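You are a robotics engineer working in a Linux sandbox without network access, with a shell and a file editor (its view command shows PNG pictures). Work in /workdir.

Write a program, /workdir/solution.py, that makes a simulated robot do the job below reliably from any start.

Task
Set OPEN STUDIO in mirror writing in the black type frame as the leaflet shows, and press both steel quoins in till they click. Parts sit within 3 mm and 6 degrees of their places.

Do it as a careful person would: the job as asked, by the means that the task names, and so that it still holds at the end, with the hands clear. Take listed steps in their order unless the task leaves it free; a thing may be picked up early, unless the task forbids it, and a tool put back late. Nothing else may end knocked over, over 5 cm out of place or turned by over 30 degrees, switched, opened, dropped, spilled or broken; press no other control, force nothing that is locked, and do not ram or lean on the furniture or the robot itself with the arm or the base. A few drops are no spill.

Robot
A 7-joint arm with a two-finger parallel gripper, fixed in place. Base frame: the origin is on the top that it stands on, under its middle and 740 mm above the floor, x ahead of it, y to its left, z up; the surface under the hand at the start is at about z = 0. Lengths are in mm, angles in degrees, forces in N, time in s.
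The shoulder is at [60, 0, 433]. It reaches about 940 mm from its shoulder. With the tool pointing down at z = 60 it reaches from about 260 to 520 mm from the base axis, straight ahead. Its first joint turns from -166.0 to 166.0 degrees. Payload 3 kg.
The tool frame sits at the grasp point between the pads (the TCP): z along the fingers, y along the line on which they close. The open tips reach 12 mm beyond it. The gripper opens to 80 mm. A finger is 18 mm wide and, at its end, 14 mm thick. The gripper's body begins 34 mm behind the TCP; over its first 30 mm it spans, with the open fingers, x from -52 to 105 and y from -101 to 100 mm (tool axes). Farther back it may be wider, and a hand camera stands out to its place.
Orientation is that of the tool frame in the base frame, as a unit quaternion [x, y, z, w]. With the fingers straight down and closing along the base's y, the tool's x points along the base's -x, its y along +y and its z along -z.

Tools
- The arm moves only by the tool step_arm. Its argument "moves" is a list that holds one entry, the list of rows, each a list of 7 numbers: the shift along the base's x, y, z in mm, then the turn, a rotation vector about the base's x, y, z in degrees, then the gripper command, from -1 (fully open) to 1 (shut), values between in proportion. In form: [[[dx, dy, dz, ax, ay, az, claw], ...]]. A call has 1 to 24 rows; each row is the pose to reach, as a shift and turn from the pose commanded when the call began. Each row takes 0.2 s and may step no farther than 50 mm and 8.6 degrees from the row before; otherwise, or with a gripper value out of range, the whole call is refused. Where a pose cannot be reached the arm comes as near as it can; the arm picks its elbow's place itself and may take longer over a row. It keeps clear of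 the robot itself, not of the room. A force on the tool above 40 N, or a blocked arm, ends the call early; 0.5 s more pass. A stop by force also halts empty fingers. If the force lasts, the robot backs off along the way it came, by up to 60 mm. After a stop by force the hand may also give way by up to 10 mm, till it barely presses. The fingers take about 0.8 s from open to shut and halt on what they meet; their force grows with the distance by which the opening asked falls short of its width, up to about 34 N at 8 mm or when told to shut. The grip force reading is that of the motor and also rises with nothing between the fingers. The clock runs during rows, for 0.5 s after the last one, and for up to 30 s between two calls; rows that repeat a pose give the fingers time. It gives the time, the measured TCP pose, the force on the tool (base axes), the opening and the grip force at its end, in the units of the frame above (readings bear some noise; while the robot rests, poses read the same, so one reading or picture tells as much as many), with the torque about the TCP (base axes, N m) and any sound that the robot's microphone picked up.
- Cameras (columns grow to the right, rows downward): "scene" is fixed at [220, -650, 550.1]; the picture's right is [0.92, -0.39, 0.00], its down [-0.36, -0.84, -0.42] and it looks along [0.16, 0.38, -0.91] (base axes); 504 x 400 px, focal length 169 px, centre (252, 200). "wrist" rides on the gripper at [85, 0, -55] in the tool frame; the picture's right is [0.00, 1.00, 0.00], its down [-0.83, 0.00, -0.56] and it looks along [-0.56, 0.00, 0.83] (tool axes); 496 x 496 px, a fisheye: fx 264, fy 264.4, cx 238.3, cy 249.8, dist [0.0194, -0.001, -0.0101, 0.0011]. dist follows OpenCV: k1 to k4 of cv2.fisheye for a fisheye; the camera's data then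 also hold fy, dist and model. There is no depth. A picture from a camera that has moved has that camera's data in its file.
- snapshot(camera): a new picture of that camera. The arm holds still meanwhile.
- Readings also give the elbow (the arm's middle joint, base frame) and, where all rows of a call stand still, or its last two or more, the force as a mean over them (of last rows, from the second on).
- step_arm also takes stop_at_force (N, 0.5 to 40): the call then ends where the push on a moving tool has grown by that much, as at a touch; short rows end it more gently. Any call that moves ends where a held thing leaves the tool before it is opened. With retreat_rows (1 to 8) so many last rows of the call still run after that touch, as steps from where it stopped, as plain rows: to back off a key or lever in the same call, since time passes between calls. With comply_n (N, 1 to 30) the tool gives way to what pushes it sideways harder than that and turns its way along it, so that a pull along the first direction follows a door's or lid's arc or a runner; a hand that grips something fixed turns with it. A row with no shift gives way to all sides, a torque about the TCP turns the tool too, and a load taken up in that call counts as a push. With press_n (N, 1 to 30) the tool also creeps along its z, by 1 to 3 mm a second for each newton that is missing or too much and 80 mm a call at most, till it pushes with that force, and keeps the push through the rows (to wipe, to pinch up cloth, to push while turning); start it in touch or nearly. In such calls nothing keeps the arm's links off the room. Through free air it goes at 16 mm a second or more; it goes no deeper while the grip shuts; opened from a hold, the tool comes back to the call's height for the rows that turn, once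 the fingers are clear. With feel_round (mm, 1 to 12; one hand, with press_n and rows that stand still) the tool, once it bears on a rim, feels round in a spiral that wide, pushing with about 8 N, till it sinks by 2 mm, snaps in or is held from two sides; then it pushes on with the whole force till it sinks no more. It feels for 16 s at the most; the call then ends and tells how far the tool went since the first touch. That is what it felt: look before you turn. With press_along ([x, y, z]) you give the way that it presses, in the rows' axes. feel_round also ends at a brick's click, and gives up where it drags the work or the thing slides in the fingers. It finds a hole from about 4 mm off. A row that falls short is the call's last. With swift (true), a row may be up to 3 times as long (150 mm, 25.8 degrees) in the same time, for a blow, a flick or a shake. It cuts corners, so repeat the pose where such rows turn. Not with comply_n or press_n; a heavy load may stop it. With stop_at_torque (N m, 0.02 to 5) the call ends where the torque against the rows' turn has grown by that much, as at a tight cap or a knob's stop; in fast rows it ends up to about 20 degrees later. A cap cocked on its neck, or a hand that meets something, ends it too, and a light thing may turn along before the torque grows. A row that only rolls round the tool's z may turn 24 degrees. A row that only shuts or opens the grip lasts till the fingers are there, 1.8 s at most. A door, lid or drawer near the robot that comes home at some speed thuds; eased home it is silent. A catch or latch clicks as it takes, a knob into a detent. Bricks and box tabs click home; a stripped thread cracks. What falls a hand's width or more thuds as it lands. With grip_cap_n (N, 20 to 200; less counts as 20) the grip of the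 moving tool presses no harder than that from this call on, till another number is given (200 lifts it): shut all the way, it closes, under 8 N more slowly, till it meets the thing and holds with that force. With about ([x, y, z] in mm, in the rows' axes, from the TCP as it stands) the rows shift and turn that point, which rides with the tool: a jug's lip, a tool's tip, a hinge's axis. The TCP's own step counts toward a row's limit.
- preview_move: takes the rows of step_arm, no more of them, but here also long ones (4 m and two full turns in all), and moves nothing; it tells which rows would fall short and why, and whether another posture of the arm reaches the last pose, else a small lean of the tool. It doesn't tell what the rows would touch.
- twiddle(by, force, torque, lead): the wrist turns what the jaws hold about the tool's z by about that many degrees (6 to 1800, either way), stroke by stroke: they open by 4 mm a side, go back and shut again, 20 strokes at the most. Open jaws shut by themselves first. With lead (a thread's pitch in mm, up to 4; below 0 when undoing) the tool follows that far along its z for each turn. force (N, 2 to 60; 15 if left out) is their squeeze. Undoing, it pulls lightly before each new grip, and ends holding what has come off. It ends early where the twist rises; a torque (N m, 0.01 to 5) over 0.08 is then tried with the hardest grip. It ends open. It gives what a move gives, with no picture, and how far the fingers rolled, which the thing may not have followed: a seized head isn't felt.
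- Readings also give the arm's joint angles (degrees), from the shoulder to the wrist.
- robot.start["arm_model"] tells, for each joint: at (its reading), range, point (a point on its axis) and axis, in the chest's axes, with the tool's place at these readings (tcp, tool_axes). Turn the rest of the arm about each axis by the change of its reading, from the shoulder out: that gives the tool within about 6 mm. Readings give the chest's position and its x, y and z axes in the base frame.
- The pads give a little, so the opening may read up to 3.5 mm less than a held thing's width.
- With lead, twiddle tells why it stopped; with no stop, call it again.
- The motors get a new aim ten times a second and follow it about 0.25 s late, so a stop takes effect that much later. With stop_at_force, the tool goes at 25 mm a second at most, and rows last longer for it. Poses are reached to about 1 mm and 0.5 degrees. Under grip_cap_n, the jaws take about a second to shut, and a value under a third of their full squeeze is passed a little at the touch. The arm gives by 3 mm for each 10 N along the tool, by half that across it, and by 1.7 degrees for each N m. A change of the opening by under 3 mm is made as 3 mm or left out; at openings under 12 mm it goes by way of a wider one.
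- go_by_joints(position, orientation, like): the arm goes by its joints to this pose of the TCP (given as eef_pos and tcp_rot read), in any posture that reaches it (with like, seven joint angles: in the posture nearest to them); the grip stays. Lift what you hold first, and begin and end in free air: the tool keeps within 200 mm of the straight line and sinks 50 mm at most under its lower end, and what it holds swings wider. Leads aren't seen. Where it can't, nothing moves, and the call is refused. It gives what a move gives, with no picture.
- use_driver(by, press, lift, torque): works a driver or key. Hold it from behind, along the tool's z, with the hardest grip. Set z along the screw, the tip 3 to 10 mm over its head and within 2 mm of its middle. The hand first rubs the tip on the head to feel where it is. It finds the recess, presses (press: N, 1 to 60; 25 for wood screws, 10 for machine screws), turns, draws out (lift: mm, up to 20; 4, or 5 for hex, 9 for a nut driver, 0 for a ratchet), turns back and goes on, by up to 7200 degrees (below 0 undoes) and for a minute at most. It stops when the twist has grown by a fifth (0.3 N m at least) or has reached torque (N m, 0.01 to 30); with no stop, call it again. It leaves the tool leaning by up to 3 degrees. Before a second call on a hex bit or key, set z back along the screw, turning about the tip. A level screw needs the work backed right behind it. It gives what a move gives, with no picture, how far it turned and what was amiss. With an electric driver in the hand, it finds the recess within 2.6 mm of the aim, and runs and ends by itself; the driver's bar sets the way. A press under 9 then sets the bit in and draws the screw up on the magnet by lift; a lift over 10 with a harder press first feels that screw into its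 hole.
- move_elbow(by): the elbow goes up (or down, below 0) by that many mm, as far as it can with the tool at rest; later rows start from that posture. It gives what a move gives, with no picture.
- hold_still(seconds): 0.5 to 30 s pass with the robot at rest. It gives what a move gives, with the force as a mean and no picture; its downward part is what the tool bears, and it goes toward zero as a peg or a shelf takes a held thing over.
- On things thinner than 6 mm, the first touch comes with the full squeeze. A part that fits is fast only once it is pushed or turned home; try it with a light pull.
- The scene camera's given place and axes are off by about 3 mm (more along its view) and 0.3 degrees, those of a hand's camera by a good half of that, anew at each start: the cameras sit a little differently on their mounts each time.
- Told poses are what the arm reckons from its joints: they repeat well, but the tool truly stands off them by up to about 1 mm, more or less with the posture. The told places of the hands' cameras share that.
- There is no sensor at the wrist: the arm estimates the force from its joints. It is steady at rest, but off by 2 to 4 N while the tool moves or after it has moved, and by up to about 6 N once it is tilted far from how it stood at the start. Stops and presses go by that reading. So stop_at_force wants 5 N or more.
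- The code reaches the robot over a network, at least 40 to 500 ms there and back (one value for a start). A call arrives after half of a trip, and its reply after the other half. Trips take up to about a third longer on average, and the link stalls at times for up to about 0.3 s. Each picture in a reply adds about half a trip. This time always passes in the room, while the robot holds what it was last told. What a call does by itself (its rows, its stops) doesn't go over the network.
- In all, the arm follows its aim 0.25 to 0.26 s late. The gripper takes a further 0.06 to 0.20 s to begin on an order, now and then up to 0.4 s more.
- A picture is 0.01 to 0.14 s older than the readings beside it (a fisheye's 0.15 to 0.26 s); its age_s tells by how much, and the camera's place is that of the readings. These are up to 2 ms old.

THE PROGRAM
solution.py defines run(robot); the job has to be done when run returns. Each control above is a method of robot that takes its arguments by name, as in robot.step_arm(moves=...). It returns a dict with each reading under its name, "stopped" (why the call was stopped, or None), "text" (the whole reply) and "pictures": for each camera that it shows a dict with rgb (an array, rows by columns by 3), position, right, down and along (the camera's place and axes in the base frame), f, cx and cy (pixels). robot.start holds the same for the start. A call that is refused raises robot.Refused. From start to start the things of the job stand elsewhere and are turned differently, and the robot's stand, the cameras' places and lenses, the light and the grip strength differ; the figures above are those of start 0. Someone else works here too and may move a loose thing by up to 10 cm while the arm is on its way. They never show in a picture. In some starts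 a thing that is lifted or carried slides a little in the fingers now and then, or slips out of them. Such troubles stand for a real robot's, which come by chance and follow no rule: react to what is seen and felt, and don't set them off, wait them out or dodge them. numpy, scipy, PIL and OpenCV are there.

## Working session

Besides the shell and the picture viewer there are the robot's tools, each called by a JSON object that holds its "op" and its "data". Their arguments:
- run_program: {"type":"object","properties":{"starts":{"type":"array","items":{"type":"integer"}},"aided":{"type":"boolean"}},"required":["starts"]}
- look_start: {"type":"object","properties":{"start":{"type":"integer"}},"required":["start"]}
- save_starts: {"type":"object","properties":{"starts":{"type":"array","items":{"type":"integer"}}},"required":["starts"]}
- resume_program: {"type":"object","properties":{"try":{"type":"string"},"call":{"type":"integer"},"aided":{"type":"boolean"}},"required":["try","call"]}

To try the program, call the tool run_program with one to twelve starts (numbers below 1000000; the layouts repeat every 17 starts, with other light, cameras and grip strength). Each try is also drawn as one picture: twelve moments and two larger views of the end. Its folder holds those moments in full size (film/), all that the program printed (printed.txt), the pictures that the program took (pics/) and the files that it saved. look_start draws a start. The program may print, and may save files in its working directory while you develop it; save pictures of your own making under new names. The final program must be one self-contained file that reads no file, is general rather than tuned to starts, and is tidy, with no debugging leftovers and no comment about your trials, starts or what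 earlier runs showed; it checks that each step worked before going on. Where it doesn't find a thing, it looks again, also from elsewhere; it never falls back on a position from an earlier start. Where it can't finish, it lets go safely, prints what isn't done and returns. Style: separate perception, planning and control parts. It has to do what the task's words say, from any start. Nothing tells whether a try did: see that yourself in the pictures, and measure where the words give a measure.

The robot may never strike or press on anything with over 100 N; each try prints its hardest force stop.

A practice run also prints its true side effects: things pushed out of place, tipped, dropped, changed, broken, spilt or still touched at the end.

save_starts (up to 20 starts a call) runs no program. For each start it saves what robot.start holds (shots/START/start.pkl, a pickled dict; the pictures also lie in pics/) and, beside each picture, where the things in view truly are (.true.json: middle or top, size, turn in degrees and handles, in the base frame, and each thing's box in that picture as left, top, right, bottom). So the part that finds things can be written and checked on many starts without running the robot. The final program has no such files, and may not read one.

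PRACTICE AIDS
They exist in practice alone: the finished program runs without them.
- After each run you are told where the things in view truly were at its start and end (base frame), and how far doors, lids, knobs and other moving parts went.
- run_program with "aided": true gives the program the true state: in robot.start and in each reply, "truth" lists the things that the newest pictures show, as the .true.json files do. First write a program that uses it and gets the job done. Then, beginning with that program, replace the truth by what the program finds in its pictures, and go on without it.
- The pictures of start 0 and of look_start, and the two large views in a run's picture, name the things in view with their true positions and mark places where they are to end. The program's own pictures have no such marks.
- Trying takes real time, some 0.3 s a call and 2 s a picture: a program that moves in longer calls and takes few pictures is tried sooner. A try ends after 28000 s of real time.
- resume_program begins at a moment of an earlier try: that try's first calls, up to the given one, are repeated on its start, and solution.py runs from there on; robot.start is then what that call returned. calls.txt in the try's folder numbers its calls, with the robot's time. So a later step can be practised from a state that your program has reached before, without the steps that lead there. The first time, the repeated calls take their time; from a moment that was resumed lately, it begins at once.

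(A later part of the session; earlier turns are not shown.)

{"op": "resume_program", "data": {"try": "runs/009_start0", "call": 500, "aided": true}}

```text
start 0: the program ran to its end; ended at 1460 s after 499 calls; force stops 35, the hardest at 46 N; side effects: none; picture: runs/014_start0/film.png
truly, at the start (base frame, mm): type frame middle [311.0, -456.0, 9.0], turned -89.0 degrees; leaf block middle [321.0, -280.0, 17.0], turned -90.0 degrees; letter o block middle [321.0, -200.0, 17.0], turned -91.0 degrees; letter p block middle [241.0, -201.0, 17.0], turned -94.0 degrees; letter e block middle [401.0, -280.0, 17.0], turned -86.0 degrees; letter n block middle [401.0, -200.0, 17.0], turned -95.0 degrees; leaf block middle [230.0, -640.0, 17.0], turned -90.0 degrees; letter s block middle [241.0, -281.0, 17.0], turned -86.0 degrees; letter t block middle [321.0, -120.0, 17.0], turned -94.0 degrees; letter u block middle [105.0, -710.0, 12.0], turned 114.0 degrees; letter d block middle [401.0, -120.0, 17.0], turned -89.0 degrees; letter i block middle [165.0, -210.0, 12.0], turned 157.0 degrees; letter o block middle [230.0, -760.0, 17.0], turned -91.0 degrees; narrow spacer bar middle [295.0, -705.0, 13.0], turned -90.0 degrees; wide spacer bar middle [345.0, -705.0, 13.0], turned -90.0 degrees; spring quoin middle [400.0, -650.0, 14.0], turned -90.0 degrees
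truly, at the end (base frame, mm): type frame middle [313.0, -459.0, 9.0], turned -89.0 degrees; leaf block middle [362.0, -526.0, 15.0], turned -89.0 degrees; letter o block middle [361.0, -499.0, 15.0], turned -89.0 degrees; letter p block middle [361.0, -470.0, 15.0], turned -89.0 degrees; letter e block middle [360.0, -447.0, 15.0], turned -89.0 degrees; letter n block middle [359.0, -419.0, 15.0], turned -89.0 degrees; leaf block middle [359.0, -390.0, 15.0], turned -89.0 degrees; letter s block middle [308.0, -525.0, 15.0], turned -89.0 degrees; letter t block middle [307.0, -499.0, 15.0], turned -89.0 degrees; letter u block middle [307.0, -473.0, 15.0], turned -89.0 degrees; letter d block middle [306.0, -443.0, 15.0], turned -89.0 degrees; letter i block middle [305.0, -421.0, 15.0], turned 91.0 degrees; letter o block middle [305.0, -397.0, 15.0], turned -89.0 degrees; narrow spacer bar middle [333.0, -458.0, 11.0], turned -89.0 degrees; wide spacer bar middle [277.0, -460.0, 11.0], turned -89.0 degrees; spring quoin middle [257.0, -499.0, 12.0], turned -89.0 degrees
Stopped: the quoin part could not be set: the quoin did not click.
Not done: quoin, quoin
```

```bash
cd /workdir; cat runs/014_start0/printed.txt; grep -E 'TROUBLE|SLID|CRASH|FORGET|FRAMEM|PREV|==|END' runs/014_start0/dev.txt | cut -c1-600; sed -n '/== place 13/,$p' runs/014_start0/dev.txt | grep -E 'push|press|lower|review|STOP' | cut -c1-250
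```

```text
Stopped: the quoin part could not be set: the quoin did not click.
Not done: quoin, quoin
== place 11 I (-38.0,-5.9,3.0|0.0)
   FORGET U (305.0,-471.6,3.2|-89.2)
== place 9 U (14.0,-5.9,3.0|0.0)
== place 12 O (-61.0,-5.9,3.0|0.0)
== place 13 wide spacer (0.0,-34.7,3.0|0.0)
== place 14 quoin (38.8,-55.7,3.0|0.0)
TROUBLE the quoin did not click
TROUBLE the quoin did not click
TROUBLE the quoin did not click
TROUBLE the quoin did not click
TROUBLE the quoin did not click
TROUBLE the quoin did not click
TROUBLE the quoin did not click
TROUBLE the quoin did not click
TROUBLE the quoin did not click
TROUBLE the quoin did not click
TROUBLE the quoin did not click
TROUBLE the quoin did not click
TROUBLE the quoin did not click
TROUBLE the quoin did not click
TROUBLE the quoin did not click
TROUBLE the quoin did not click
TROUBLE the quoin did not click
TROUBLE the quoin did not click
TROUBLE the quoin did not click
TROUBLE the quoin did not click
TROUBLE the quoin did not click
TROUBLE the quoin did not click
TROUBLE the quoin did not click
TROUBLE the quoin did not click
TROUBLE the quoin did not click
TROUBLE the quoin did not click
TROUBLE the quoin did not click
TROUBLE the quoin did not click
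TROUBLE the quoin did not click
TROUBLE the quoin part could not be set: the quoin did not click
END wi(0.6,-35.5,3.5|-0.1) na(1.9,21.7,3.2|0.3) le(68.1,47.9,3.3|-0.5) P(13.1,48.8,2.4|-0.3) le(-68.3,48.0,3.2|0.0) O(41.9,48.3,3.1|-1.1) T(41.6,-6.3,2.4|-0.1) N(-38.5,48.2,3.0|-0.1) O(-62.3,-6.0,3.2|-0.4) S(66.4,-6.0,3.2|-0.0) I(-38.3,-6.2,2.9|0.2) E(-10.9,48.4,2.7|-0.6) qu(282.7,80.0,5.4|178.5) U(14.5,-6.6,2.6|0.1) qu(39.2,-57.1,3.4|-0.8) D(-15.9,-6.4,3.6|0.0)
   review wi(-0.3,0.7,0.4|0.1)
82  819s lower 317.0,-228.7,28.3 f -0.8,-0.2,1.7 w 14.8 STOP stopped in row 12: GUARD  
   review wi(0.8,-0.3,0.4|-0.2)
   review wi(0.0,0.0,0.3|-0.0)
98  839s lower F0.8,-37.7,38.8 f 0.1,-0.3,1.6 w 14.8   
   review wiF(0.2,-38.1,2.9|-0.5) UF(14.5,-6.6,2.6|0.1) DF(-16.2,-6.1,3.1|0.3)
102  844s push_home F0.8,-37.6,84.1 f 0.8,0.5,0.7 w 0.0   
106  851s push_home F-0.3,-57.0,22.8 f 1.5,0.3,1.0 w 0.0   
107  853s push_home F0.4,-51.8,23.0 f -0.2,-2.2,0.5 w 0.0   
108  854s push_home F0.2,-52.9,23.0 f -0.1,0.9,0.7 w 0.0   
   review wiF(0.4,-35.2,3.2|-0.0)
   review qu(-0.3,0.4,0.0|0.1)
125  877s lower F38.0,-56.7,24.4 f 0.3,-0.7,1.6 w 45.6 STOP stopped in row 11: GUARD  
   review wiF(0.7,-35.5,3.4|-0.1) quF(39.1,-55.8,3.0|0.2)
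129  882s press_in F38.5,-57.2,69.0 f -0.9,1.4,1.0 w 0.0   
133  886s press_in F38.8,-55.5,36.3 f -0.3,0.9,1.6 w 0.0   
134  889s press_in F39.8,-55.5,34.3 f -0.3,0.4,3.3 w 0.0 STOP stopped in row 9: GUARD  
135  890s press_in F38.0,-56.0,36.3 f -0.3,0.3,0.9 w 0.0   
136  893s press_in F39.5,-55.6,33.3 f 1.3,1.7,2.1 w 0.0 STOP stopped in row 13: the force on the tool passed its limit at 41 N (the readings are from after the stop); the commanded pose is now the measured one EXTRA {'heard': 'snap', 'stops so far': 
137  894s press_in F37.8,-56.2,36.7 f 0.8,0.3,1.3 w 0.0  EXTRA {'stops so far': '1, the hardest at 41 N'} 
138  898s press_in F38.7,-56.3,33.2 f 1.0,-0.8,2.4 w 0.0 STOP stopped in row 14: the force on the tool passed its limit at 42 N (the readings are from after the stop); the commanded pose is now the measured one EXTRA {'stops so far': '2, the hardest 
139  899s press_in F38.9,-55.5,36.2 f 0.6,0.2,0.3 w 0.0  EXTRA {'stops so far': '2, the hardest at 42 N'} 
   review wiF(0.6,-35.4,3.4|-0.2) quF(39.3,-57.1,3.2|-0.9)
142  902s press_in F38.7,-55.9,82.1 f -0.4,0.8,1.0 w 0.0  EXTRA {'stops so far': '2, the hardest at 42 N'} 
146  906s press_in F39.0,-57.3,37.5 f 0.0,0.2,-0.2 w 0.0  EXTRA {'stops so far': '2, the hardest at 42 N'} 
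147  909s press_in F39.8,-57.3,33.3 f 0.0,0.5,1.6 w 0.0 STOP stopped in row 10: GUARD EXTRA {'stops so far': '2, the hardest at 42 N'} 
148  910s press_in F38.7,-56.9,36.8 f -0.9,0.5,0.5 w 0.0  EXTRA {'stops so far': '2, the hardest at 42 N'} 
149  913s press_in F39.4,-56.9,33.3 f 0.3,0.1,2.4 w 0.0 STOP stopped in row 13: GUARD EXTRA {'stops so far': '2, the hardest at 42 N'} 
150  914s press_in F38.7,-56.9,36.6 f -0.1,0.3,0.8 w 0.0  EXTRA {'stops so far': '2, the hardest at 42 N'} 
151  918s press_in F39.2,-57.0,33.5 f -0.8,0.0,4.4 w 0.0 STOP stopped in row 14: the force on the tool passed its limit at 42 N (the readings are from after the stop); the commanded pose is now the measured one EXTRA {'stops so far': '3, the hardest 
152  919s press_in F38.8,-57.0,36.5 f -0.1,0.0,1.3 w 0.0  EXTRA {'stops so far': '3, the hardest at 42 N'} 
   review wiF(0.6,-35.3,3.3|-0.1) quF(39.1,-57.0,3.2|-0.7)
155  922s press_in F39.0,-57.2,81.2 f 0.8,0.2,0.8 w 0.0  EXTRA {'stops so far': '3, the hardest at 42 N'} 
159  926s press_in F39.1,-57.0,36.6 f -0.3,-0.1,1.2 w 0.0  EXTRA {'stops so far': '3, the hardest at 42 N'} 
160  929s press_in F39.3,-57.1,33.4 f -0.1,0.2,0.5 w 0.0 STOP stopped in row 10: GUARD EXTRA {'stops so far': '3, the hardest at 42 N'} 
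161  930s press_in F39.0,-57.1,36.8 f 0.7,-0.3,0.2 w 0.0  EXTRA {'stops so far': '3, the hardest at 42 N'} 
162  933s press_in F39.5,-57.1,33.6 f 0.3,0.8,2.1 w 0.0 STOP stopped in row 13: GUARD EXTRA {'stops so far': '3, the hardest at 42 N'} 
163  934s press_in F39.1,-57.2,36.7 f 0.3,-0.4,1.5 w 0.0  EXTRA {'stops so far': '3, the hardest at 42 N'} 
164  938s press_in F39.7,-57.2,33.3 f -0.8,0.9,1.9 w 0.0 STOP stopped in row 14: the force on the tool passed its limit at 42 N (the readings are from after the stop); the commanded pose is now the measured one EXTRA {'stops so far': '4, the hardest 
165  939s press_in F39.3,-57.2,36.9 f -0.7,-0.1,0.1 w 0.0  EXTRA {'stops so far': '4, the hardest at 42 N'} 
   review wiF(0.6,-35.4,3.4|-0.1) quF(39.1,-57.1,3.1|-0.5)
168  942s press_in F38.0,-57.1,82.1 f -0.1,0.5,-0.1 w 0.0  EXTRA {'stops so far': '4, the hardest at 42 N'} 
172  947s press_in F39.7,-57.2,37.1 f 0.1,0.8,1.2 w 0.0  EXTRA {'stops so far': '4, the hardest at 42 N'} 
173  949s press_in F39.9,-57.1,33.4 f -0.3,-0.4,1.5 w 0.0 STOP stopped in row 10: GUARD EXTRA {'stops so far': '4, the hardest at 42 N'} 
174  950s press_in F38.3,-56.6,36.8 f 0.2,1.0,-0.2 w 0.0  EXTRA {'stops so far': '4, the hardest at 42 N'} 
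175  954s press_in F38.7,-56.7,33.5 f -1.1,1.0,1.6 w 0.0 STOP stopped in row 13: GUARD EXTRA {'stops so far': '4, the hardest at 42 N'} 
176  954s press_in F39.0,-57.4,36.1 f -0.4,0.3,0.8 w 0.0  EXTRA {'stops so far': '4, the hardest at 42 N'} 
177  958s press_in F39.1,-57.5,33.4 f -1.7,-0.4,1.9 w 0.0 STOP stopped in row 13: the force on the tool passed its limit at 43 N (the readings are from after the stop); the commanded pose is now the measured one EXTRA {'stops so far': '5, the hardest
178  959s press_in F39.1,-57.5,36.4 f -0.7,0.5,0.6 w 0.0  EXTRA {'stops so far': '5, the hardest at 43 N'} 
   review wiF(0.6,-35.3,3.6|0.0) quF(39.2,-57.1,3.0|-0.5)
181  962s press_in F38.5,-57.8,81.3 f -0.6,0.3,1.0 w 0.0  EXTRA {'stops so far': '5, the hardest at 43 N'} 
185  967s press_in F39.1,-57.3,36.7 f 0.2,-0.2,0.9 w 0.0  EXTRA {'stops so far': '5, the hardest at 43 N'} 
186  969s press_in F39.8,-56.9,33.5 f 0.7,0.6,1.7 w 0.0 STOP stopped in row 9: GUARD EXTRA {'stops so far': '5, the hardest at 43 N'} 
187  970s press_in F39.1,-57.0,36.6 f 0.2,0.1,0.1 w 0.0  EXTRA {'stops so far': '5, the hardest at 43 N'} 
188  974s press_in F39.5,-57.2,33.4 f -1.3,0.2,3.0 w 0.0 STOP stopped in row 13: GUARD EXTRA {'stops so far': '5, the hardest at 43 N'} 
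189  974s press_in F39.1,-57.3,36.4 f 0.7,0.3,0.4 w 0.0  EXTRA {'stops so far': '5, the hardest at 43 N'} 
190  978s press_in F39.6,-57.1,33.5 f -1.0,0.6,3.2 w 0.0 STOP stopped in row 14: the force on the tool passed its limit at 42 N (the readings are from after the stop); the commanded pose is now the measured one EXTRA {'stops so far': '6, the hardest 
191  979s press_in F39.5,-57.3,36.4 f 0.2,1.2,1.3 w 0.0  EXTRA {'stops so far': '6, the hardest at 43 N'} 
   review wiF(0.6,-35.2,3.5|0.1) quF(39.3,-57.1,3.1|-0.4)
194  982s press_in F39.1,-57.3,81.3 f 0.8,0.3,1.0 w 0.0  EXTRA {'stops so far': '6, the hardest at 43 N'} 
198  987s press_in F39.2,-56.9,37.0 f 0.9,1.3,1.0 w 0.0  EXTRA {'stops so far': '6, the hardest at 43 N'} 
199  989s press_in F39.9,-56.8,33.4 f 0.8,-0.1,1.2 w 0.0 STOP stopped in row 10: GUARD EXTRA {'stops so far': '6, the hardest at 43 N'} 
200  990s press_in F38.5,-57.4,36.6 f 0.3,1.2,0.4 w 0.0  EXTRA {'stops so far': '6, the hardest at 43 N'} 
201  994s press_in F39.0,-57.2,33.6 f -0.8,-0.7,3.8 w 0.0 STOP stopped in row 13: GUARD EXTRA {'stops so far': '6, the hardest at 43 N'} 
202  995s press_in F38.5,-57.4,36.4 f 0.5,0.9,1.0 w 0.0  EXTRA {'stops so far': '6, the hardest at 43 N'} 
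203  998s press_in F38.9,-57.3,33.4 f 0.1,0.4,3.3 w 0.0 STOP stopped in row 13: the force on the tool passed its limit at 43 N (the readings are from after the stop); the commanded pose is now the measured one EXTRA {'stops so far': '7, the hardest a
204  999s press_in F39.1,-57.1,36.3 f 0.4,-0.3,0.4 w 0.0  EXTRA {'stops so far': '7, the hardest at 43 N'} 
   review wiF(0.6,-35.5,3.5|-0.1) quF(39.2,-56.9,3.1|-0.5)
207  1002s press_in F39.2,-57.0,81.4 f 0.1,1.2,0.3 w 0.0  EXTRA {'stops so far': '7, the hardest at 43 N'} 
211  1007s press_in F39.5,-56.8,37.0 f -0.6,-0.4,2.1 w 0.0  EXTRA {'stops so far': '7, the hardest at 43 N'} 
212  1009s press_in F39.4,-56.9,33.4 f -0.6,0.3,2.5 w 0.0 STOP stopped in row 10: GUARD EXTRA {'stops so far': '7, the hardest at 43 N'} 
213  1010s press_in F39.0,-56.8,37.1 f -0.8,1.6,0.4 w 0.0  EXTRA {'stops so far': '7, the hardest at 43 N'} 
214  1014s press_in F39.4,-56.7,33.6 f -1.3,1.2,2.1 w 0.0 STOP stopped in row 13: GUARD EXTRA {'stops so far': '7, the hardest at 43 N'} 
215  1015s press_in F38.7,-57.3,36.2 f -0.2,0.2,0.6 w 0.0  EXTRA {'stops so far': '7, the hardest at 43 N'} 
216  1018s press_in F39.0,-57.2,33.6 f 0.3,-0.5,3.6 w 0.0 STOP stopped in row 14: the force on the tool passed its limit at 43 N (the readings are from after the stop); the commanded pose is now the measured one EXTRA {'stops so far': '8, the hardest
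217  1019s press_in F39.0,-57.2,36.4 f -0.1,1.1,1.1 w 0.0  EXTRA {'stops so far': '8, the hardest at 43 N'} 
   review wiF(0.6,-35.4,3.6|0.0) quF(39.1,-56.9,3.2|-0.5)
220  1022s press_in F39.2,-56.8,81.5 f -0.1,0.5,-0.2 w 0.0  EXTRA {'stops so far': '8, the hardest at 43 N'} 
224  1027s press_in F38.7,-56.8,36.4 f 0.1,1.0,0.6 w 0.0  EXTRA {'stops so far': '8, the hardest at 43 N'} 
225  1029s press_in F39.6,-56.2,33.6 f -0.4,0.2,1.0 w 0.0 STOP stopped in row 10: GUARD EXTRA {'stops so far': '8, the hardest at 43 N'} 
226  1030s press_in F38.9,-57.6,36.9 f -1.1,0.4,0.1 w 0.0  EXTRA {'stops so far': '8, the hardest at 43 N'} 
227  1034s press_in F39.2,-57.4,33.8 f -0.4,0.4,2.3 w 0.0 STOP stopped in row 13: GUARD EXTRA {'stops so far': '8, the hardest at 43 N'} 
228  1035s press_in F38.2,-57.0,36.4 f 0.2,-0.7,0.7 w 0.0  EXTRA {'stops so far': '8, the hardest at 43 N'} 
229  1038s press_in F38.9,-57.0,33.5 f -0.3,0.6,2.9 w 0.0 STOP stopped in row 13: the force on the tool passed its limit at 41 N (the readings are from after the stop); the commanded pose is now the measured one EXTRA {'stops so far': '9, the hardest
230  1039s press_in F38.8,-57.1,36.4 f -0.7,1.1,1.5 w 0.0  EXTRA {'stops so far': '9, the hardest at 43 N'} 
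   review wiF(0.6,-35.5,3.6|-0.1) quF(39.1,-56.9,3.2|-0.6)
233  1042s press_in F38.7,-57.3,81.7 f -0.4,-0.7,-0.1 w 0.0  EXTRA {'stops so far': '9, the hardest at 43 N'} 
237  1047s press_in F38.7,-56.6,37.1 f -0.1,0.8,0.8 w 0.0  EXTRA {'stops so far': '9, the hardest at 43 N'} 
238  1050s press_in F39.2,-56.5,33.4 f -0.2,1.1,1.0 w 0.0 STOP stopped in row 9: GUARD EXTRA {'stops so far': '9, the hardest at 43 N'} 
239  1050s press_in F39.4,-57.6,37.3 f -0.5,0.3,0.8 w 0.0  EXTRA {'stops so far': '9, the hardest at 43 N'} 
240  1054s press_in F39.8,-57.4,33.4 f -0.9,-1.3,4.8 w 0.0 STOP stopped in row 13: GUARD EXTRA {'stops so far': '9, the hardest at 43 N'} 
241  1055s press_in F38.8,-56.9,36.6 f -0.2,0.4,-1.0 w 0.0  EXTRA {'stops so far': '9, the hardest at 43 N'} 
242  1058s press_in F39.1,-56.9,33.5 f -0.3,0.2,4.9 w 0.0 STOP stopped in row 14: the force on the tool passed its limit at 43 N (the readings are from after the stop); the commanded pose is now the measured one EXTRA {'stops so far': '10, the hardes
243  1059s press_in F39.1,-56.8,36.4 f -0.1,0.4,0.4 w 0.0  EXTRA {'stops so far': '10, the hardest at 43 N'} 
   review wiF(0.6,-35.5,3.6|-0.1) quF(39.3,-57.1,3.3|-0.5)
246  1062s press_in F39.2,-56.9,82.0 f -0.6,1.6,1.6 w 0.0  EXTRA {'stops so far': '10, the hardest at 43 N'} 
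250  1067s press_in F39.4,-56.9,37.1 f 0.5,1.4,2.0 w 0.0  EXTRA {'stops so far': '10, the hardest at 43 N'} 
251  1069s press_in F39.9,-56.8,33.6 f -1.0,0.8,2.2 w 0.0 STOP stopped in row 10: GUARD EXTRA {'stops so far': '10, the hardest at 43 N'} 
252  1071s press_in F39.1,-57.5,36.9 f -0.5,0.6,1.2 w 0.0  EXTRA {'stops so far': '10, the hardest at 43 N'} 
253  1074s press_in F39.5,-57.3,33.7 f -1.1,-0.1,3.6 w 0.0 STOP stopped in row 13: GUARD EXTRA {'stops so far': '10, the hardest at 43 N'} 
254  1075s press_in F39.4,-57.3,36.4 f 0.3,-0.0,0.8 w 0.0  EXTRA {'stops so far': '10, the hardest at 43 N'} 
255  1078s press_in F40.2,-57.0,33.5 f -0.6,-0.2,3.1 w 0.0 STOP stopped in row 14: the force on the tool passed its limit at 44 N (the readings are from after the stop); the commanded pose is now the measured one EXTRA {'stops so far': '11, the harde
256  1080s press_in F38.8,-57.6,37.1 f 0.1,0.6,-0.3 w 0.0  EXTRA {'stops so far': '11, the hardest at 44 N'} 
   review wiF(0.6,-35.5,3.7|0.0) quF(39.1,-57.1,3.3|-0.6)
259  1082s press_in F38.6,-57.6,82.1 f 0.2,1.2,1.0 w 0.0  EXTRA {'stops so far': '11, the hardest at 44 N'} 
263  1087s press_in F38.8,-57.1,37.4 f -0.6,0.2,0.9 w 0.0  EXTRA {'stops so far': '11, the hardest at 44 N'} 
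264  1090s press_in F39.5,-57.0,33.5 f 0.1,0.9,0.9 w 0.0 STOP stopped in row 10: GUARD EXTRA {'stops so far': '11, the hardest at 44 N'} 
265  1091s press_in F38.5,-57.0,37.2 f -0.5,0.7,1.6 w 0.0  EXTRA {'stops so far': '11, the hardest at 44 N'} 
266  1094s press_in F39.3,-56.9,33.6 f -1.0,-0.3,3.8 w 0.0 STOP stopped in row 14: GUARD EXTRA {'stops so far': '11, the hardest at 44 N'} 
267  1095s press_in F39.1,-56.7,36.4 f -0.3,0.9,0.9 w 0.0  EXTRA {'stops so far': '11, the hardest at 44 N'} 
268  1098s press_in F39.4,-57.0,33.5 f -0.9,1.0,2.8 w 0.0 STOP stopped in row 14: the force on the tool passed its limit at 44 N (the readings are from after the stop); the commanded pose is now the measured one EXTRA {'stops so far': '12, the hardes
269  1100s press_in F38.9,-57.0,36.4 f -0.5,0.0,-0.3 w 0.0  EXTRA {'stops so far': '12, the hardest at 44 N'} 
   review wiF(0.6,-35.6,3.6|-0.2) quF(39.2,-57.2,3.3|-0.5)
272  1102s press_in F38.6,-56.6,81.5 f 0.2,0.4,1.0 w 0.0  EXTRA {'stops so far': '12, the hardest at 44 N'} 
276  1107s press_in F39.0,-57.5,37.1 f -0.1,1.0,2.0 w 0.0  EXTRA {'stops so far': '12, the hardest at 44 N'} 
< truncated lines 156-200 >
... f -1.1,-0.1,0.9 w 0.0  EXTRA {'stops so far': '19, the hardest at 44 N'} 
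342  1210s press_in F39.3,-57.2,33.7 f 0.0,0.4,2.1 w 0.0 STOP stopped in row 10: GUARD EXTRA {'stops so far': '19, the hardest at 44 N'} 
343  1211s press_in F39.3,-57.2,36.4 f -0.4,1.2,1.3 w 0.0  EXTRA {'stops so far': '19, the hardest at 44 N'} 
344  1214s press_in F39.6,-57.0,33.4 f -0.6,0.4,2.6 w 0.0 STOP stopped in row 13: GUARD EXTRA {'stops so far': '19, the hardest at 44 N'} 
345  1215s press_in F39.2,-57.2,36.5 f -0.2,0.7,0.7 w 0.0  EXTRA {'stops so far': '19, the hardest at 44 N'} 
346  1219s press_in F39.8,-57.0,33.4 f -0.9,0.6,4.3 w 0.0 STOP stopped in row 14: the force on the tool passed its limit at 42 N (the readings are from after the stop); the commanded pose is now the measured one EXTRA {'stops so far': '20, the hardes
347  1220s press_in F39.1,-57.7,36.9 f 0.1,0.4,-0.1 w 0.0  EXTRA {'stops so far': '20, the hardest at 44 N'} 
   review wiF(0.7,-35.5,3.7|-0.0) quF(39.3,-57.2,3.2|-0.6)
350  1223s press_in F39.0,-57.5,81.0 f -0.7,0.3,0.3 w 0.0  EXTRA {'stops so far': '20, the hardest at 44 N'} 
354  1227s press_in F38.9,-57.4,37.1 f -0.9,-0.3,0.9 w 0.0  EXTRA {'stops so far': '20, the hardest at 44 N'} 
355  1230s press_in F39.3,-57.3,33.3 f -0.1,0.4,0.6 w 0.0 STOP stopped in row 10: GUARD EXTRA {'stops so far': '20, the hardest at 44 N'} 
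356  1231s press_in F39.2,-57.3,37.1 f -0.0,-1.3,2.0 w 0.0  EXTRA {'stops so far': '20, the hardest at 44 N'} 
357  1234s press_in F40.0,-57.1,33.4 f -1.3,0.3,2.1 w 0.0 STOP stopped in row 14: the force on the tool passed its limit at 41 N (the readings are from after the stop); the commanded pose is now the measured one EXTRA {'stops so far': '21, the hardes
358  1236s press_in F39.5,-57.2,36.7 f -0.0,-0.1,0.2 w 0.0  EXTRA {'stops so far': '21, the hardest at 44 N'} 
359  1239s press_in F40.0,-57.1,33.7 f -1.0,1.0,3.7 w 0.0 STOP stopped in row 14: the force on the tool passed its limit at 44 N (the readings are from after the stop); the commanded pose is now the measured one EXTRA {'stops so far': '22, the hardes
360  1240s press_in F39.3,-57.4,36.1 f -0.8,-0.9,0.0 w 0.0  EXTRA {'stops so far': '22, the hardest at 44 N'} 
   review wiF(0.7,-35.4,3.8|0.1) quF(39.2,-57.1,3.2|-0.5)
363  1243s press_in F39.1,-57.5,81.6 f -0.1,-0.4,-0.6 w 0.0  EXTRA {'stops so far': '22, the hardest at 44 N'} 
367  1248s press_in F39.0,-57.8,36.8 f 1.3,-0.1,1.0 w 0.0  EXTRA {'stops so far': '22, the hardest at 44 N'} 
368  1250s press_in F39.6,-57.6,33.5 f -0.4,0.9,1.4 w 0.0 STOP stopped in row 10: GUARD EXTRA {'stops so far': '22, the hardest at 44 N'} 
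369  1251s press_in F38.7,-56.9,37.0 f -0.2,-0.2,1.2 w 0.0  EXTRA {'stops so far': '22, the hardest at 44 N'} 
370  1255s press_in F39.3,-57.0,33.7 f -0.6,-0.8,4.5 w 0.0 STOP stopped in row 14: GUARD EXTRA {'stops so far': '22, the hardest at 44 N'} 
371  1256s press_in F38.5,-57.1,36.1 f -0.2,0.5,1.1 w 0.0  EXTRA {'stops so far': '22, the hardest at 44 N'} 
372  1259s press_in F39.7,-57.0,33.5 f -1.2,0.0,3.4 w 0.0 STOP stopped in row 14: the force on the tool passed its limit at 43 N (the readings are from after the stop); the commanded pose is now the measured one EXTRA {'stops so far': '23, the hardes
373  1260s press_in F38.9,-57.0,36.7 f 1.1,-0.1,0.9 w 0.0  EXTRA {'stops so far': '23, the hardest at 44 N'} 
   review wiF(0.7,-35.4,3.7|0.0) quF(39.3,-57.2,3.2|-0.4)
376  1263s press_in F39.0,-57.4,81.3 f 1.2,0.5,0.9 w 0.0  EXTRA {'stops so far': '23, the hardest at 44 N'} 
380  1268s press_in F39.2,-57.6,37.1 f 0.5,0.4,1.2 w 0.0  EXTRA {'stops so far': '23, the hardest at 44 N'} 
381  1270s press_in F39.7,-57.4,33.3 f 0.3,0.7,1.5 w 0.0 STOP stopped in row 10: GUARD EXTRA {'stops so far': '23, the hardest at 44 N'} 
382  1271s press_in F38.5,-57.8,37.1 f 0.5,-0.4,1.4 w 0.0  EXTRA {'stops so far': '23, the hardest at 44 N'} 
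383  1275s press_in F38.7,-57.9,33.4 f -0.8,0.4,2.8 w 0.0 STOP stopped in row 13: GUARD EXTRA {'stops so far': '23, the hardest at 44 N'} 
384  1276s press_in F38.7,-57.0,36.3 f 0.1,-0.2,2.3 w 0.0  EXTRA {'stops so far': '23, the hardest at 44 N'} 
385  1279s press_in F39.9,-56.9,33.3 f -0.9,0.5,3.9 w 0.0 STOP stopped in row 14: the force on the tool passed its limit at 44 N (the readings are from after the stop); the commanded pose is now the measured one EXTRA {'stops so far': '24, the hardes
386  1280s press_in F39.2,-57.3,37.0 f -0.4,0.8,-0.2 w 0.0  EXTRA {'stops so far': '24, the hardest at 44 N'} 
   review wiF(0.6,-35.4,3.7|0.1) quF(39.2,-57.1,3.3|-0.4)
389  1283s press_in F38.8,-57.5,81.9 f -0.2,0.5,1.0 w 0.0  EXTRA {'stops so far': '24, the hardest at 44 N'} 
393  1288s press_in F38.7,-57.2,37.4 f 1.0,-0.4,1.4 w 0.0  EXTRA {'stops so far': '24, the hardest at 44 N'} 
394  1291s press_in F39.5,-57.0,33.4 f -0.8,-0.5,1.1 w 0.0 STOP stopped in row 10: GUARD EXTRA {'stops so far': '24, the hardest at 44 N'} 
395  1292s press_in F38.6,-56.9,37.1 f 1.2,-0.0,0.6 w 0.0  EXTRA {'stops so far': '24, the hardest at 44 N'} 
396  1295s press_in F39.1,-57.2,33.5 f -0.9,-0.6,3.3 w 0.0 STOP stopped in row 14: the force on the tool passed its limit at 43 N (the readings are from after the stop); the commanded pose is now the measured one EXTRA {'stops so far': '25, the harde
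397  1296s press_in F38.9,-57.3,36.4 f -0.7,-1.5,0.8 w 0.0  EXTRA {'stops so far': '25, the hardest at 44 N'} 
398  1300s press_in F39.8,-57.1,33.5 f -0.4,0.8,3.5 w 0.0 STOP stopped in row 14: the force on the tool passed its limit at 43 N (the readings are from after the stop); the commanded pose is now the measured one EXTRA {'stops so far': '26, the hardes
399  1301s press_in F38.6,-57.2,36.8 f -0.6,0.1,1.9 w 0.0  EXTRA {'stops so far': '26, the hardest at 44 N'} 
   review wiF(0.6,-35.6,3.6|-0.2) quF(39.2,-57.1,3.4|-0.4)
402  1304s press_in F38.6,-57.5,82.0 f 0.9,0.8,0.2 w 0.0  EXTRA {'stops so far': '26, the hardest at 44 N'} 
406  1308s press_in F38.9,-56.9,36.9 f 0.6,0.6,1.0 w 0.0  EXTRA {'stops so far': '26, the hardest at 44 N'} 
407  1311s press_in F39.2,-56.6,33.5 f -0.3,0.6,1.2 w 0.0 STOP stopped in row 10: GUARD EXTRA {'stops so far': '26, the hardest at 44 N'} 
408  1312s press_in F39.4,-57.9,37.3 f -0.0,-0.1,1.0 w 0.0  EXTRA {'stops so far': '26, the hardest at 44 N'} 
409  1316s press_in F39.8,-57.5,33.6 f -2.0,1.0,2.2 w 0.0 STOP stopped in row 14: GUARD EXTRA {'stops so far': '26, the hardest at 44 N'} 
410  1317s press_in F38.9,-57.1,36.4 f -0.2,0.3,0.5 w 0.0  EXTRA {'stops so far': '26, the hardest at 44 N'} 
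411  1320s press_in F39.4,-57.2,33.4 f 0.5,-0.4,4.0 w 0.0 STOP stopped in row 14: the force on the tool passed its limit at 43 N (the readings are from after the stop); the commanded pose is now the measured one EXTRA {'stops so far': '27, the hardes
412  1321s press_in F39.0,-57.6,36.8 f -0.1,-0.3,0.8 w 0.0  EXTRA {'stops so far': '27, the hardest at 44 N'} 
   review wiF(0.7,-35.4,3.6|0.1) quF(39.1,-57.2,3.2|-0.7)
415  1324s press_in F38.5,-57.9,81.7 f 0.0,0.8,-0.2 w 0.0  EXTRA {'stops so far': '27, the hardest at 44 N'} 
418  1328s press_in F39.4,-57.6,37.5 f 0.7,-0.2,0.9 w 0.0  EXTRA {'stops so far': '27, the hardest at 44 N'} 
419  1330s press_in F39.2,-57.1,33.8 f -1.1,-0.3,2.2 w 0.0 STOP stopped in row 10: GUARD EXTRA {'stops so far': '27, the hardest at 44 N'} 
420  1332s press_in F39.1,-57.3,36.2 f -0.4,0.3,1.1 w 0.0  EXTRA {'stops so far': '27, the hardest at 44 N'} 
421  1335s press_in F39.6,-57.4,33.7 f -0.2,-0.2,1.9 w 0.0 STOP stopped in row 13: GUARD EXTRA {'stops so far': '27, the hardest at 44 N'} 
422  1336s press_in F39.4,-57.3,36.3 f 0.6,0.2,0.3 w 0.0  EXTRA {'stops so far': '27, the hardest at 44 N'} 
423  1339s press_in F39.3,-57.1,33.5 f -0.9,0.6,2.6 w 0.0 STOP stopped in row 14: the force on the tool passed its limit at 43 N (the readings are from after the stop); the commanded pose is now the measured one EXTRA {'stops so far': '28, the hardes
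424  1340s press_in F39.1,-57.0,37.1 f -0.9,-0.3,0.8 w 0.0  EXTRA {'stops so far': '28, the hardest at 44 N'} 
   review wiF(0.6,-35.4,3.6|-0.1) quF(39.1,-57.0,3.3|-0.8)
427  1343s press_in F39.3,-57.0,81.4 f -0.6,-0.8,0.5 w 0.0  EXTRA {'stops so far': '28, the hardest at 44 N'} 
430  1346s press_in F39.4,-57.2,37.2 f -1.0,0.0,-0.3 w 0.0  EXTRA {'stops so far': '28, the hardest at 44 N'} 
431  1349s press_in F39.8,-57.2,33.5 f -0.8,0.1,1.8 w 0.0 STOP stopped in row 9: GUARD EXTRA {'stops so far': '28, the hardest at 44 N'} 
432  1350s press_in F38.6,-56.7,37.1 f -0.3,-0.3,1.2 w 0.0  EXTRA {'stops so far': '28, the hardest at 44 N'} 
433  1354s press_in F38.8,-56.8,33.7 f -0.5,-0.3,1.6 w 0.0 STOP stopped in row 13: GUARD EXTRA {'stops so far': '28, the hardest at 44 N'} 
434  1354s press_in F38.5,-57.0,36.7 f 0.0,0.1,1.2 w 0.0  EXTRA {'stops so far': '28, the hardest at 44 N'} 
435  1358s press_in F39.4,-57.0,33.8 f -1.3,0.1,2.9 w 0.0 STOP stopped in row 14: the force on the tool passed its limit at 46 N (the readings are from after the stop); the commanded pose is now the measured one EXTRA {'stops so far': '29, the hardes
436  1359s press_in F39.2,-57.1,36.4 f 0.7,-0.5,0.8 w 0.0  EXTRA {'stops so far': '29, the hardest at 46 N'} 
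   review wiF(0.6,-35.2,3.5|0.2) quF(39.2,-57.2,3.3|-0.3)
439  1362s press_in F38.8,-57.5,81.5 f 0.2,0.3,0.3 w 0.0  EXTRA {'stops so far': '29, the hardest at 46 N'} 
442  1366s press_in F38.5,-57.5,37.3 f 1.0,0.3,1.9 w 0.0  EXTRA {'stops so far': '29, the hardest at 46 N'} 
443  1368s press_in F39.5,-57.3,33.6 f -0.5,0.3,2.3 w 0.0 STOP stopped in row 10: GUARD EXTRA {'stops so far': '29, the hardest at 46 N'} 
444  1370s press_in F38.5,-56.7,36.6 f -0.2,1.3,0.7 w 0.0  EXTRA {'stops so far': '29, the hardest at 46 N'} 
445  1373s press_in F39.3,-56.9,33.5 f 0.3,0.4,2.3 w 0.0 STOP stopped in row 14: the force on the tool passed its limit at 41 N (the readings are from after the stop); the commanded pose is now the measured one EXTRA {'stops so far': '30, the hardest
446  1374s press_in F39.2,-57.0,36.3 f -0.1,-0.2,1.0 w 0.0  EXTRA {'stops so far': '30, the hardest at 46 N'} 
447  1377s press_in F39.6,-56.9,33.4 f -1.5,-0.5,3.7 w 0.0 STOP stopped in row 14: the force on the tool passed its limit at 43 N (the readings are from after the stop); the commanded pose is now the measured one EXTRA {'stops so far': '31, the harde
448  1378s press_in F39.0,-57.2,36.8 f 0.3,-0.4,0.3 w 0.0  EXTRA {'stops so far': '31, the hardest at 46 N'} 
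   review wiF(0.6,-35.5,3.6|-0.1) quF(39.4,-57.1,3.4|-0.8)
451  1381s press_in F38.7,-57.2,81.7 f 0.7,0.3,0.7 w 0.0  EXTRA {'stops so far': '31, the hardest at 46 N'} 
454  1385s press_in F39.4,-57.1,37.2 f -0.3,-0.4,1.1 w 0.0  EXTRA {'stops so far': '31, the hardest at 46 N'} 
455  1388s press_in F40.0,-57.1,33.6 f -1.1,0.0,3.0 w 0.0 STOP stopped in row 10: GUARD EXTRA {'stops so far': '31, the hardest at 46 N'} 
456  1389s press_in F38.9,-57.1,37.3 f 0.1,-0.6,1.1 w 0.0  EXTRA {'stops so far': '31, the hardest at 46 N'} 
457  1392s press_in F39.4,-57.3,33.6 f 0.1,-0.2,2.5 w 0.0 STOP stopped in row 13: GUARD EXTRA {'stops so far': '31, the hardest at 46 N'} 
458  1393s press_in F39.3,-57.2,36.4 f 0.6,-0.5,1.0 w 0.0  EXTRA {'stops so far': '31, the hardest at 46 N'} 
459  1397s press_in F39.6,-57.1,33.7 f -0.8,0.1,3.3 w 0.0 STOP stopped in row 14: the force on the tool passed its limit at 44 N (the readings are from after the stop); the commanded pose is now the measured one EXTRA {'stops so far': '32, the hardes
460  1398s press_in F40.0,-57.3,36.4 f -0.6,-0.7,0.6 w 0.0  EXTRA {'stops so far': '32, the hardest at 46 N'} 
   review wiF(0.6,-35.3,3.5|-0.0) quF(39.3,-57.1,3.4|-0.5)
463  1401s press_in F39.2,-56.7,81.6 f 0.1,-1.5,0.8 w 0.0  EXTRA {'stops so far': '32, the hardest at 46 N'} 
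466  1404s press_in F39.5,-57.7,37.3 f -0.0,-0.1,1.9 w 0.0  EXTRA {'stops so far': '32, the hardest at 46 N'} 
467  1407s press_in F40.4,-57.4,33.6 f 0.4,-0.6,0.9 w 0.0 STOP stopped in row 10: GUARD EXTRA {'stops so far': '32, the hardest at 46 N'} 
468  1408s press_in F38.4,-56.9,37.1 f -0.3,0.5,0.1 w 0.0  EXTRA {'stops so far': '32, the hardest at 46 N'} 
469  1411s press_in F38.9,-57.1,33.3 f -0.1,-0.6,1.5 w 0.0 STOP stopped in row 13: GUARD EXTRA {'stops so far': '32, the hardest at 46 N'} 
470  1413s press_in F39.2,-57.3,37.0 f 0.9,0.3,1.4 w 0.0  EXTRA {'stops so far': '32, the hardest at 46 N'} 
471  1416s press_in F39.7,-57.4,33.5 f -1.0,-1.2,2.9 w 0.0 STOP stopped in row 14: the force on the tool passed its limit at 43 N (the readings are from after the stop); the commanded pose is now the measured one EXTRA {'stops so far': '33, the harde
472  1417s press_in F39.0,-57.6,37.0 f 1.1,0.3,1.5 w 0.0  EXTRA {'stops so far': '33, the hardest at 46 N'} 
   review wiF(0.7,-35.3,3.6|0.1) quF(39.1,-57.2,3.3|-0.8)
475  1420s press_in F38.3,-57.8,81.7 f 0.8,0.4,1.8 w 0.0  EXTRA {'stops so far': '33, the hardest at 46 N'} 
478  1424s press_in F39.2,-57.3,36.7 f -0.0,-0.4,2.0 w 0.0  EXTRA {'stops so far': '33, the hardest at 46 N'} 
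479  1426s press_in F38.9,-57.0,33.5 f 0.0,0.6,2.3 w 0.0 STOP stopped in row 10: GUARD EXTRA {'stops so far': '33, the hardest at 46 N'} 
480  1428s press_in F39.6,-57.5,36.7 f 1.4,-0.2,0.8 w 0.0  EXTRA {'stops so far': '33, the hardest at 46 N'} 
481  1431s press_in F40.1,-57.3,33.5 f -0.2,-0.6,3.0 w 0.0 STOP stopped in row 14: GUARD EXTRA {'stops so far': '33, the hardest at 46 N'} 
482  1432s press_in F38.5,-57.1,36.8 f -0.4,0.0,0.5 w 0.0  EXTRA {'stops so far': '33, the hardest at 46 N'} 
483  1435s press_in F39.1,-57.0,33.7 f 0.6,-0.3,3.5 w 0.0 STOP stopped in row 14: the force on the tool passed its limit at 41 N (the readings are from after the stop); the commanded pose is now the measured one EXTRA {'stops so far': '34, the hardes
484  1436s press_in F38.9,-57.0,36.3 f -0.1,1.2,1.2 w 0.0  EXTRA {'stops so far': '34, the hardest at 46 N'} 
   review wiF(0.6,-35.6,3.6|-0.1) quF(39.1,-57.1,3.3|-0.5)
487  1440s press_in F38.6,-57.0,81.4 f 0.2,-0.2,0.4 w 0.0  EXTRA {'stops so far': '34, the hardest at 46 N'} 
490  1443s press_in F39.3,-57.4,37.0 f 0.1,-0.7,0.3 w 0.0  EXTRA {'stops so far': '34, the hardest at 46 N'} 
491  1446s press_in F39.7,-57.2,33.6 f -0.2,0.3,1.8 w 0.0 STOP stopped in row 10: GUARD EXTRA {'stops so far': '34, the hardest at 46 N'} 
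492  1447s press_in F38.9,-56.9,36.3 f 0.1,-0.2,2.0 w 0.0  EXTRA {'stops so far': '34, the hardest at 46 N'} 
493  1450s press_in F39.1,-56.8,33.6 f -0.1,-1.6,2.8 w 0.0 STOP stopped in row 13: GUARD EXTRA {'stops so far': '34, the hardest at 46 N'} 
494  1451s press_in F38.8,-57.1,36.7 f 0.5,-0.1,1.3 w 0.0  EXTRA {'stops so far': '34, the hardest at 46 N'} 
495  1455s press_in F39.2,-56.9,33.4 f -0.4,-0.8,4.3 w 0.0 STOP stopped in row 14: the force on the tool passed its limit at 46 N (the readings are from after the stop); the commanded pose is now the measured one EXTRA {'stops so far': '35, the harde
496  1456s press_in F38.8,-57.1,37.0 f -0.2,0.2,0.8 w 0.0  EXTRA {'stops so far': '35, the hardest at 46 N'} 
   review wiF(0.6,-35.5,3.5|-0.1) quF(39.2,-57.1,3.4|-0.8)
```

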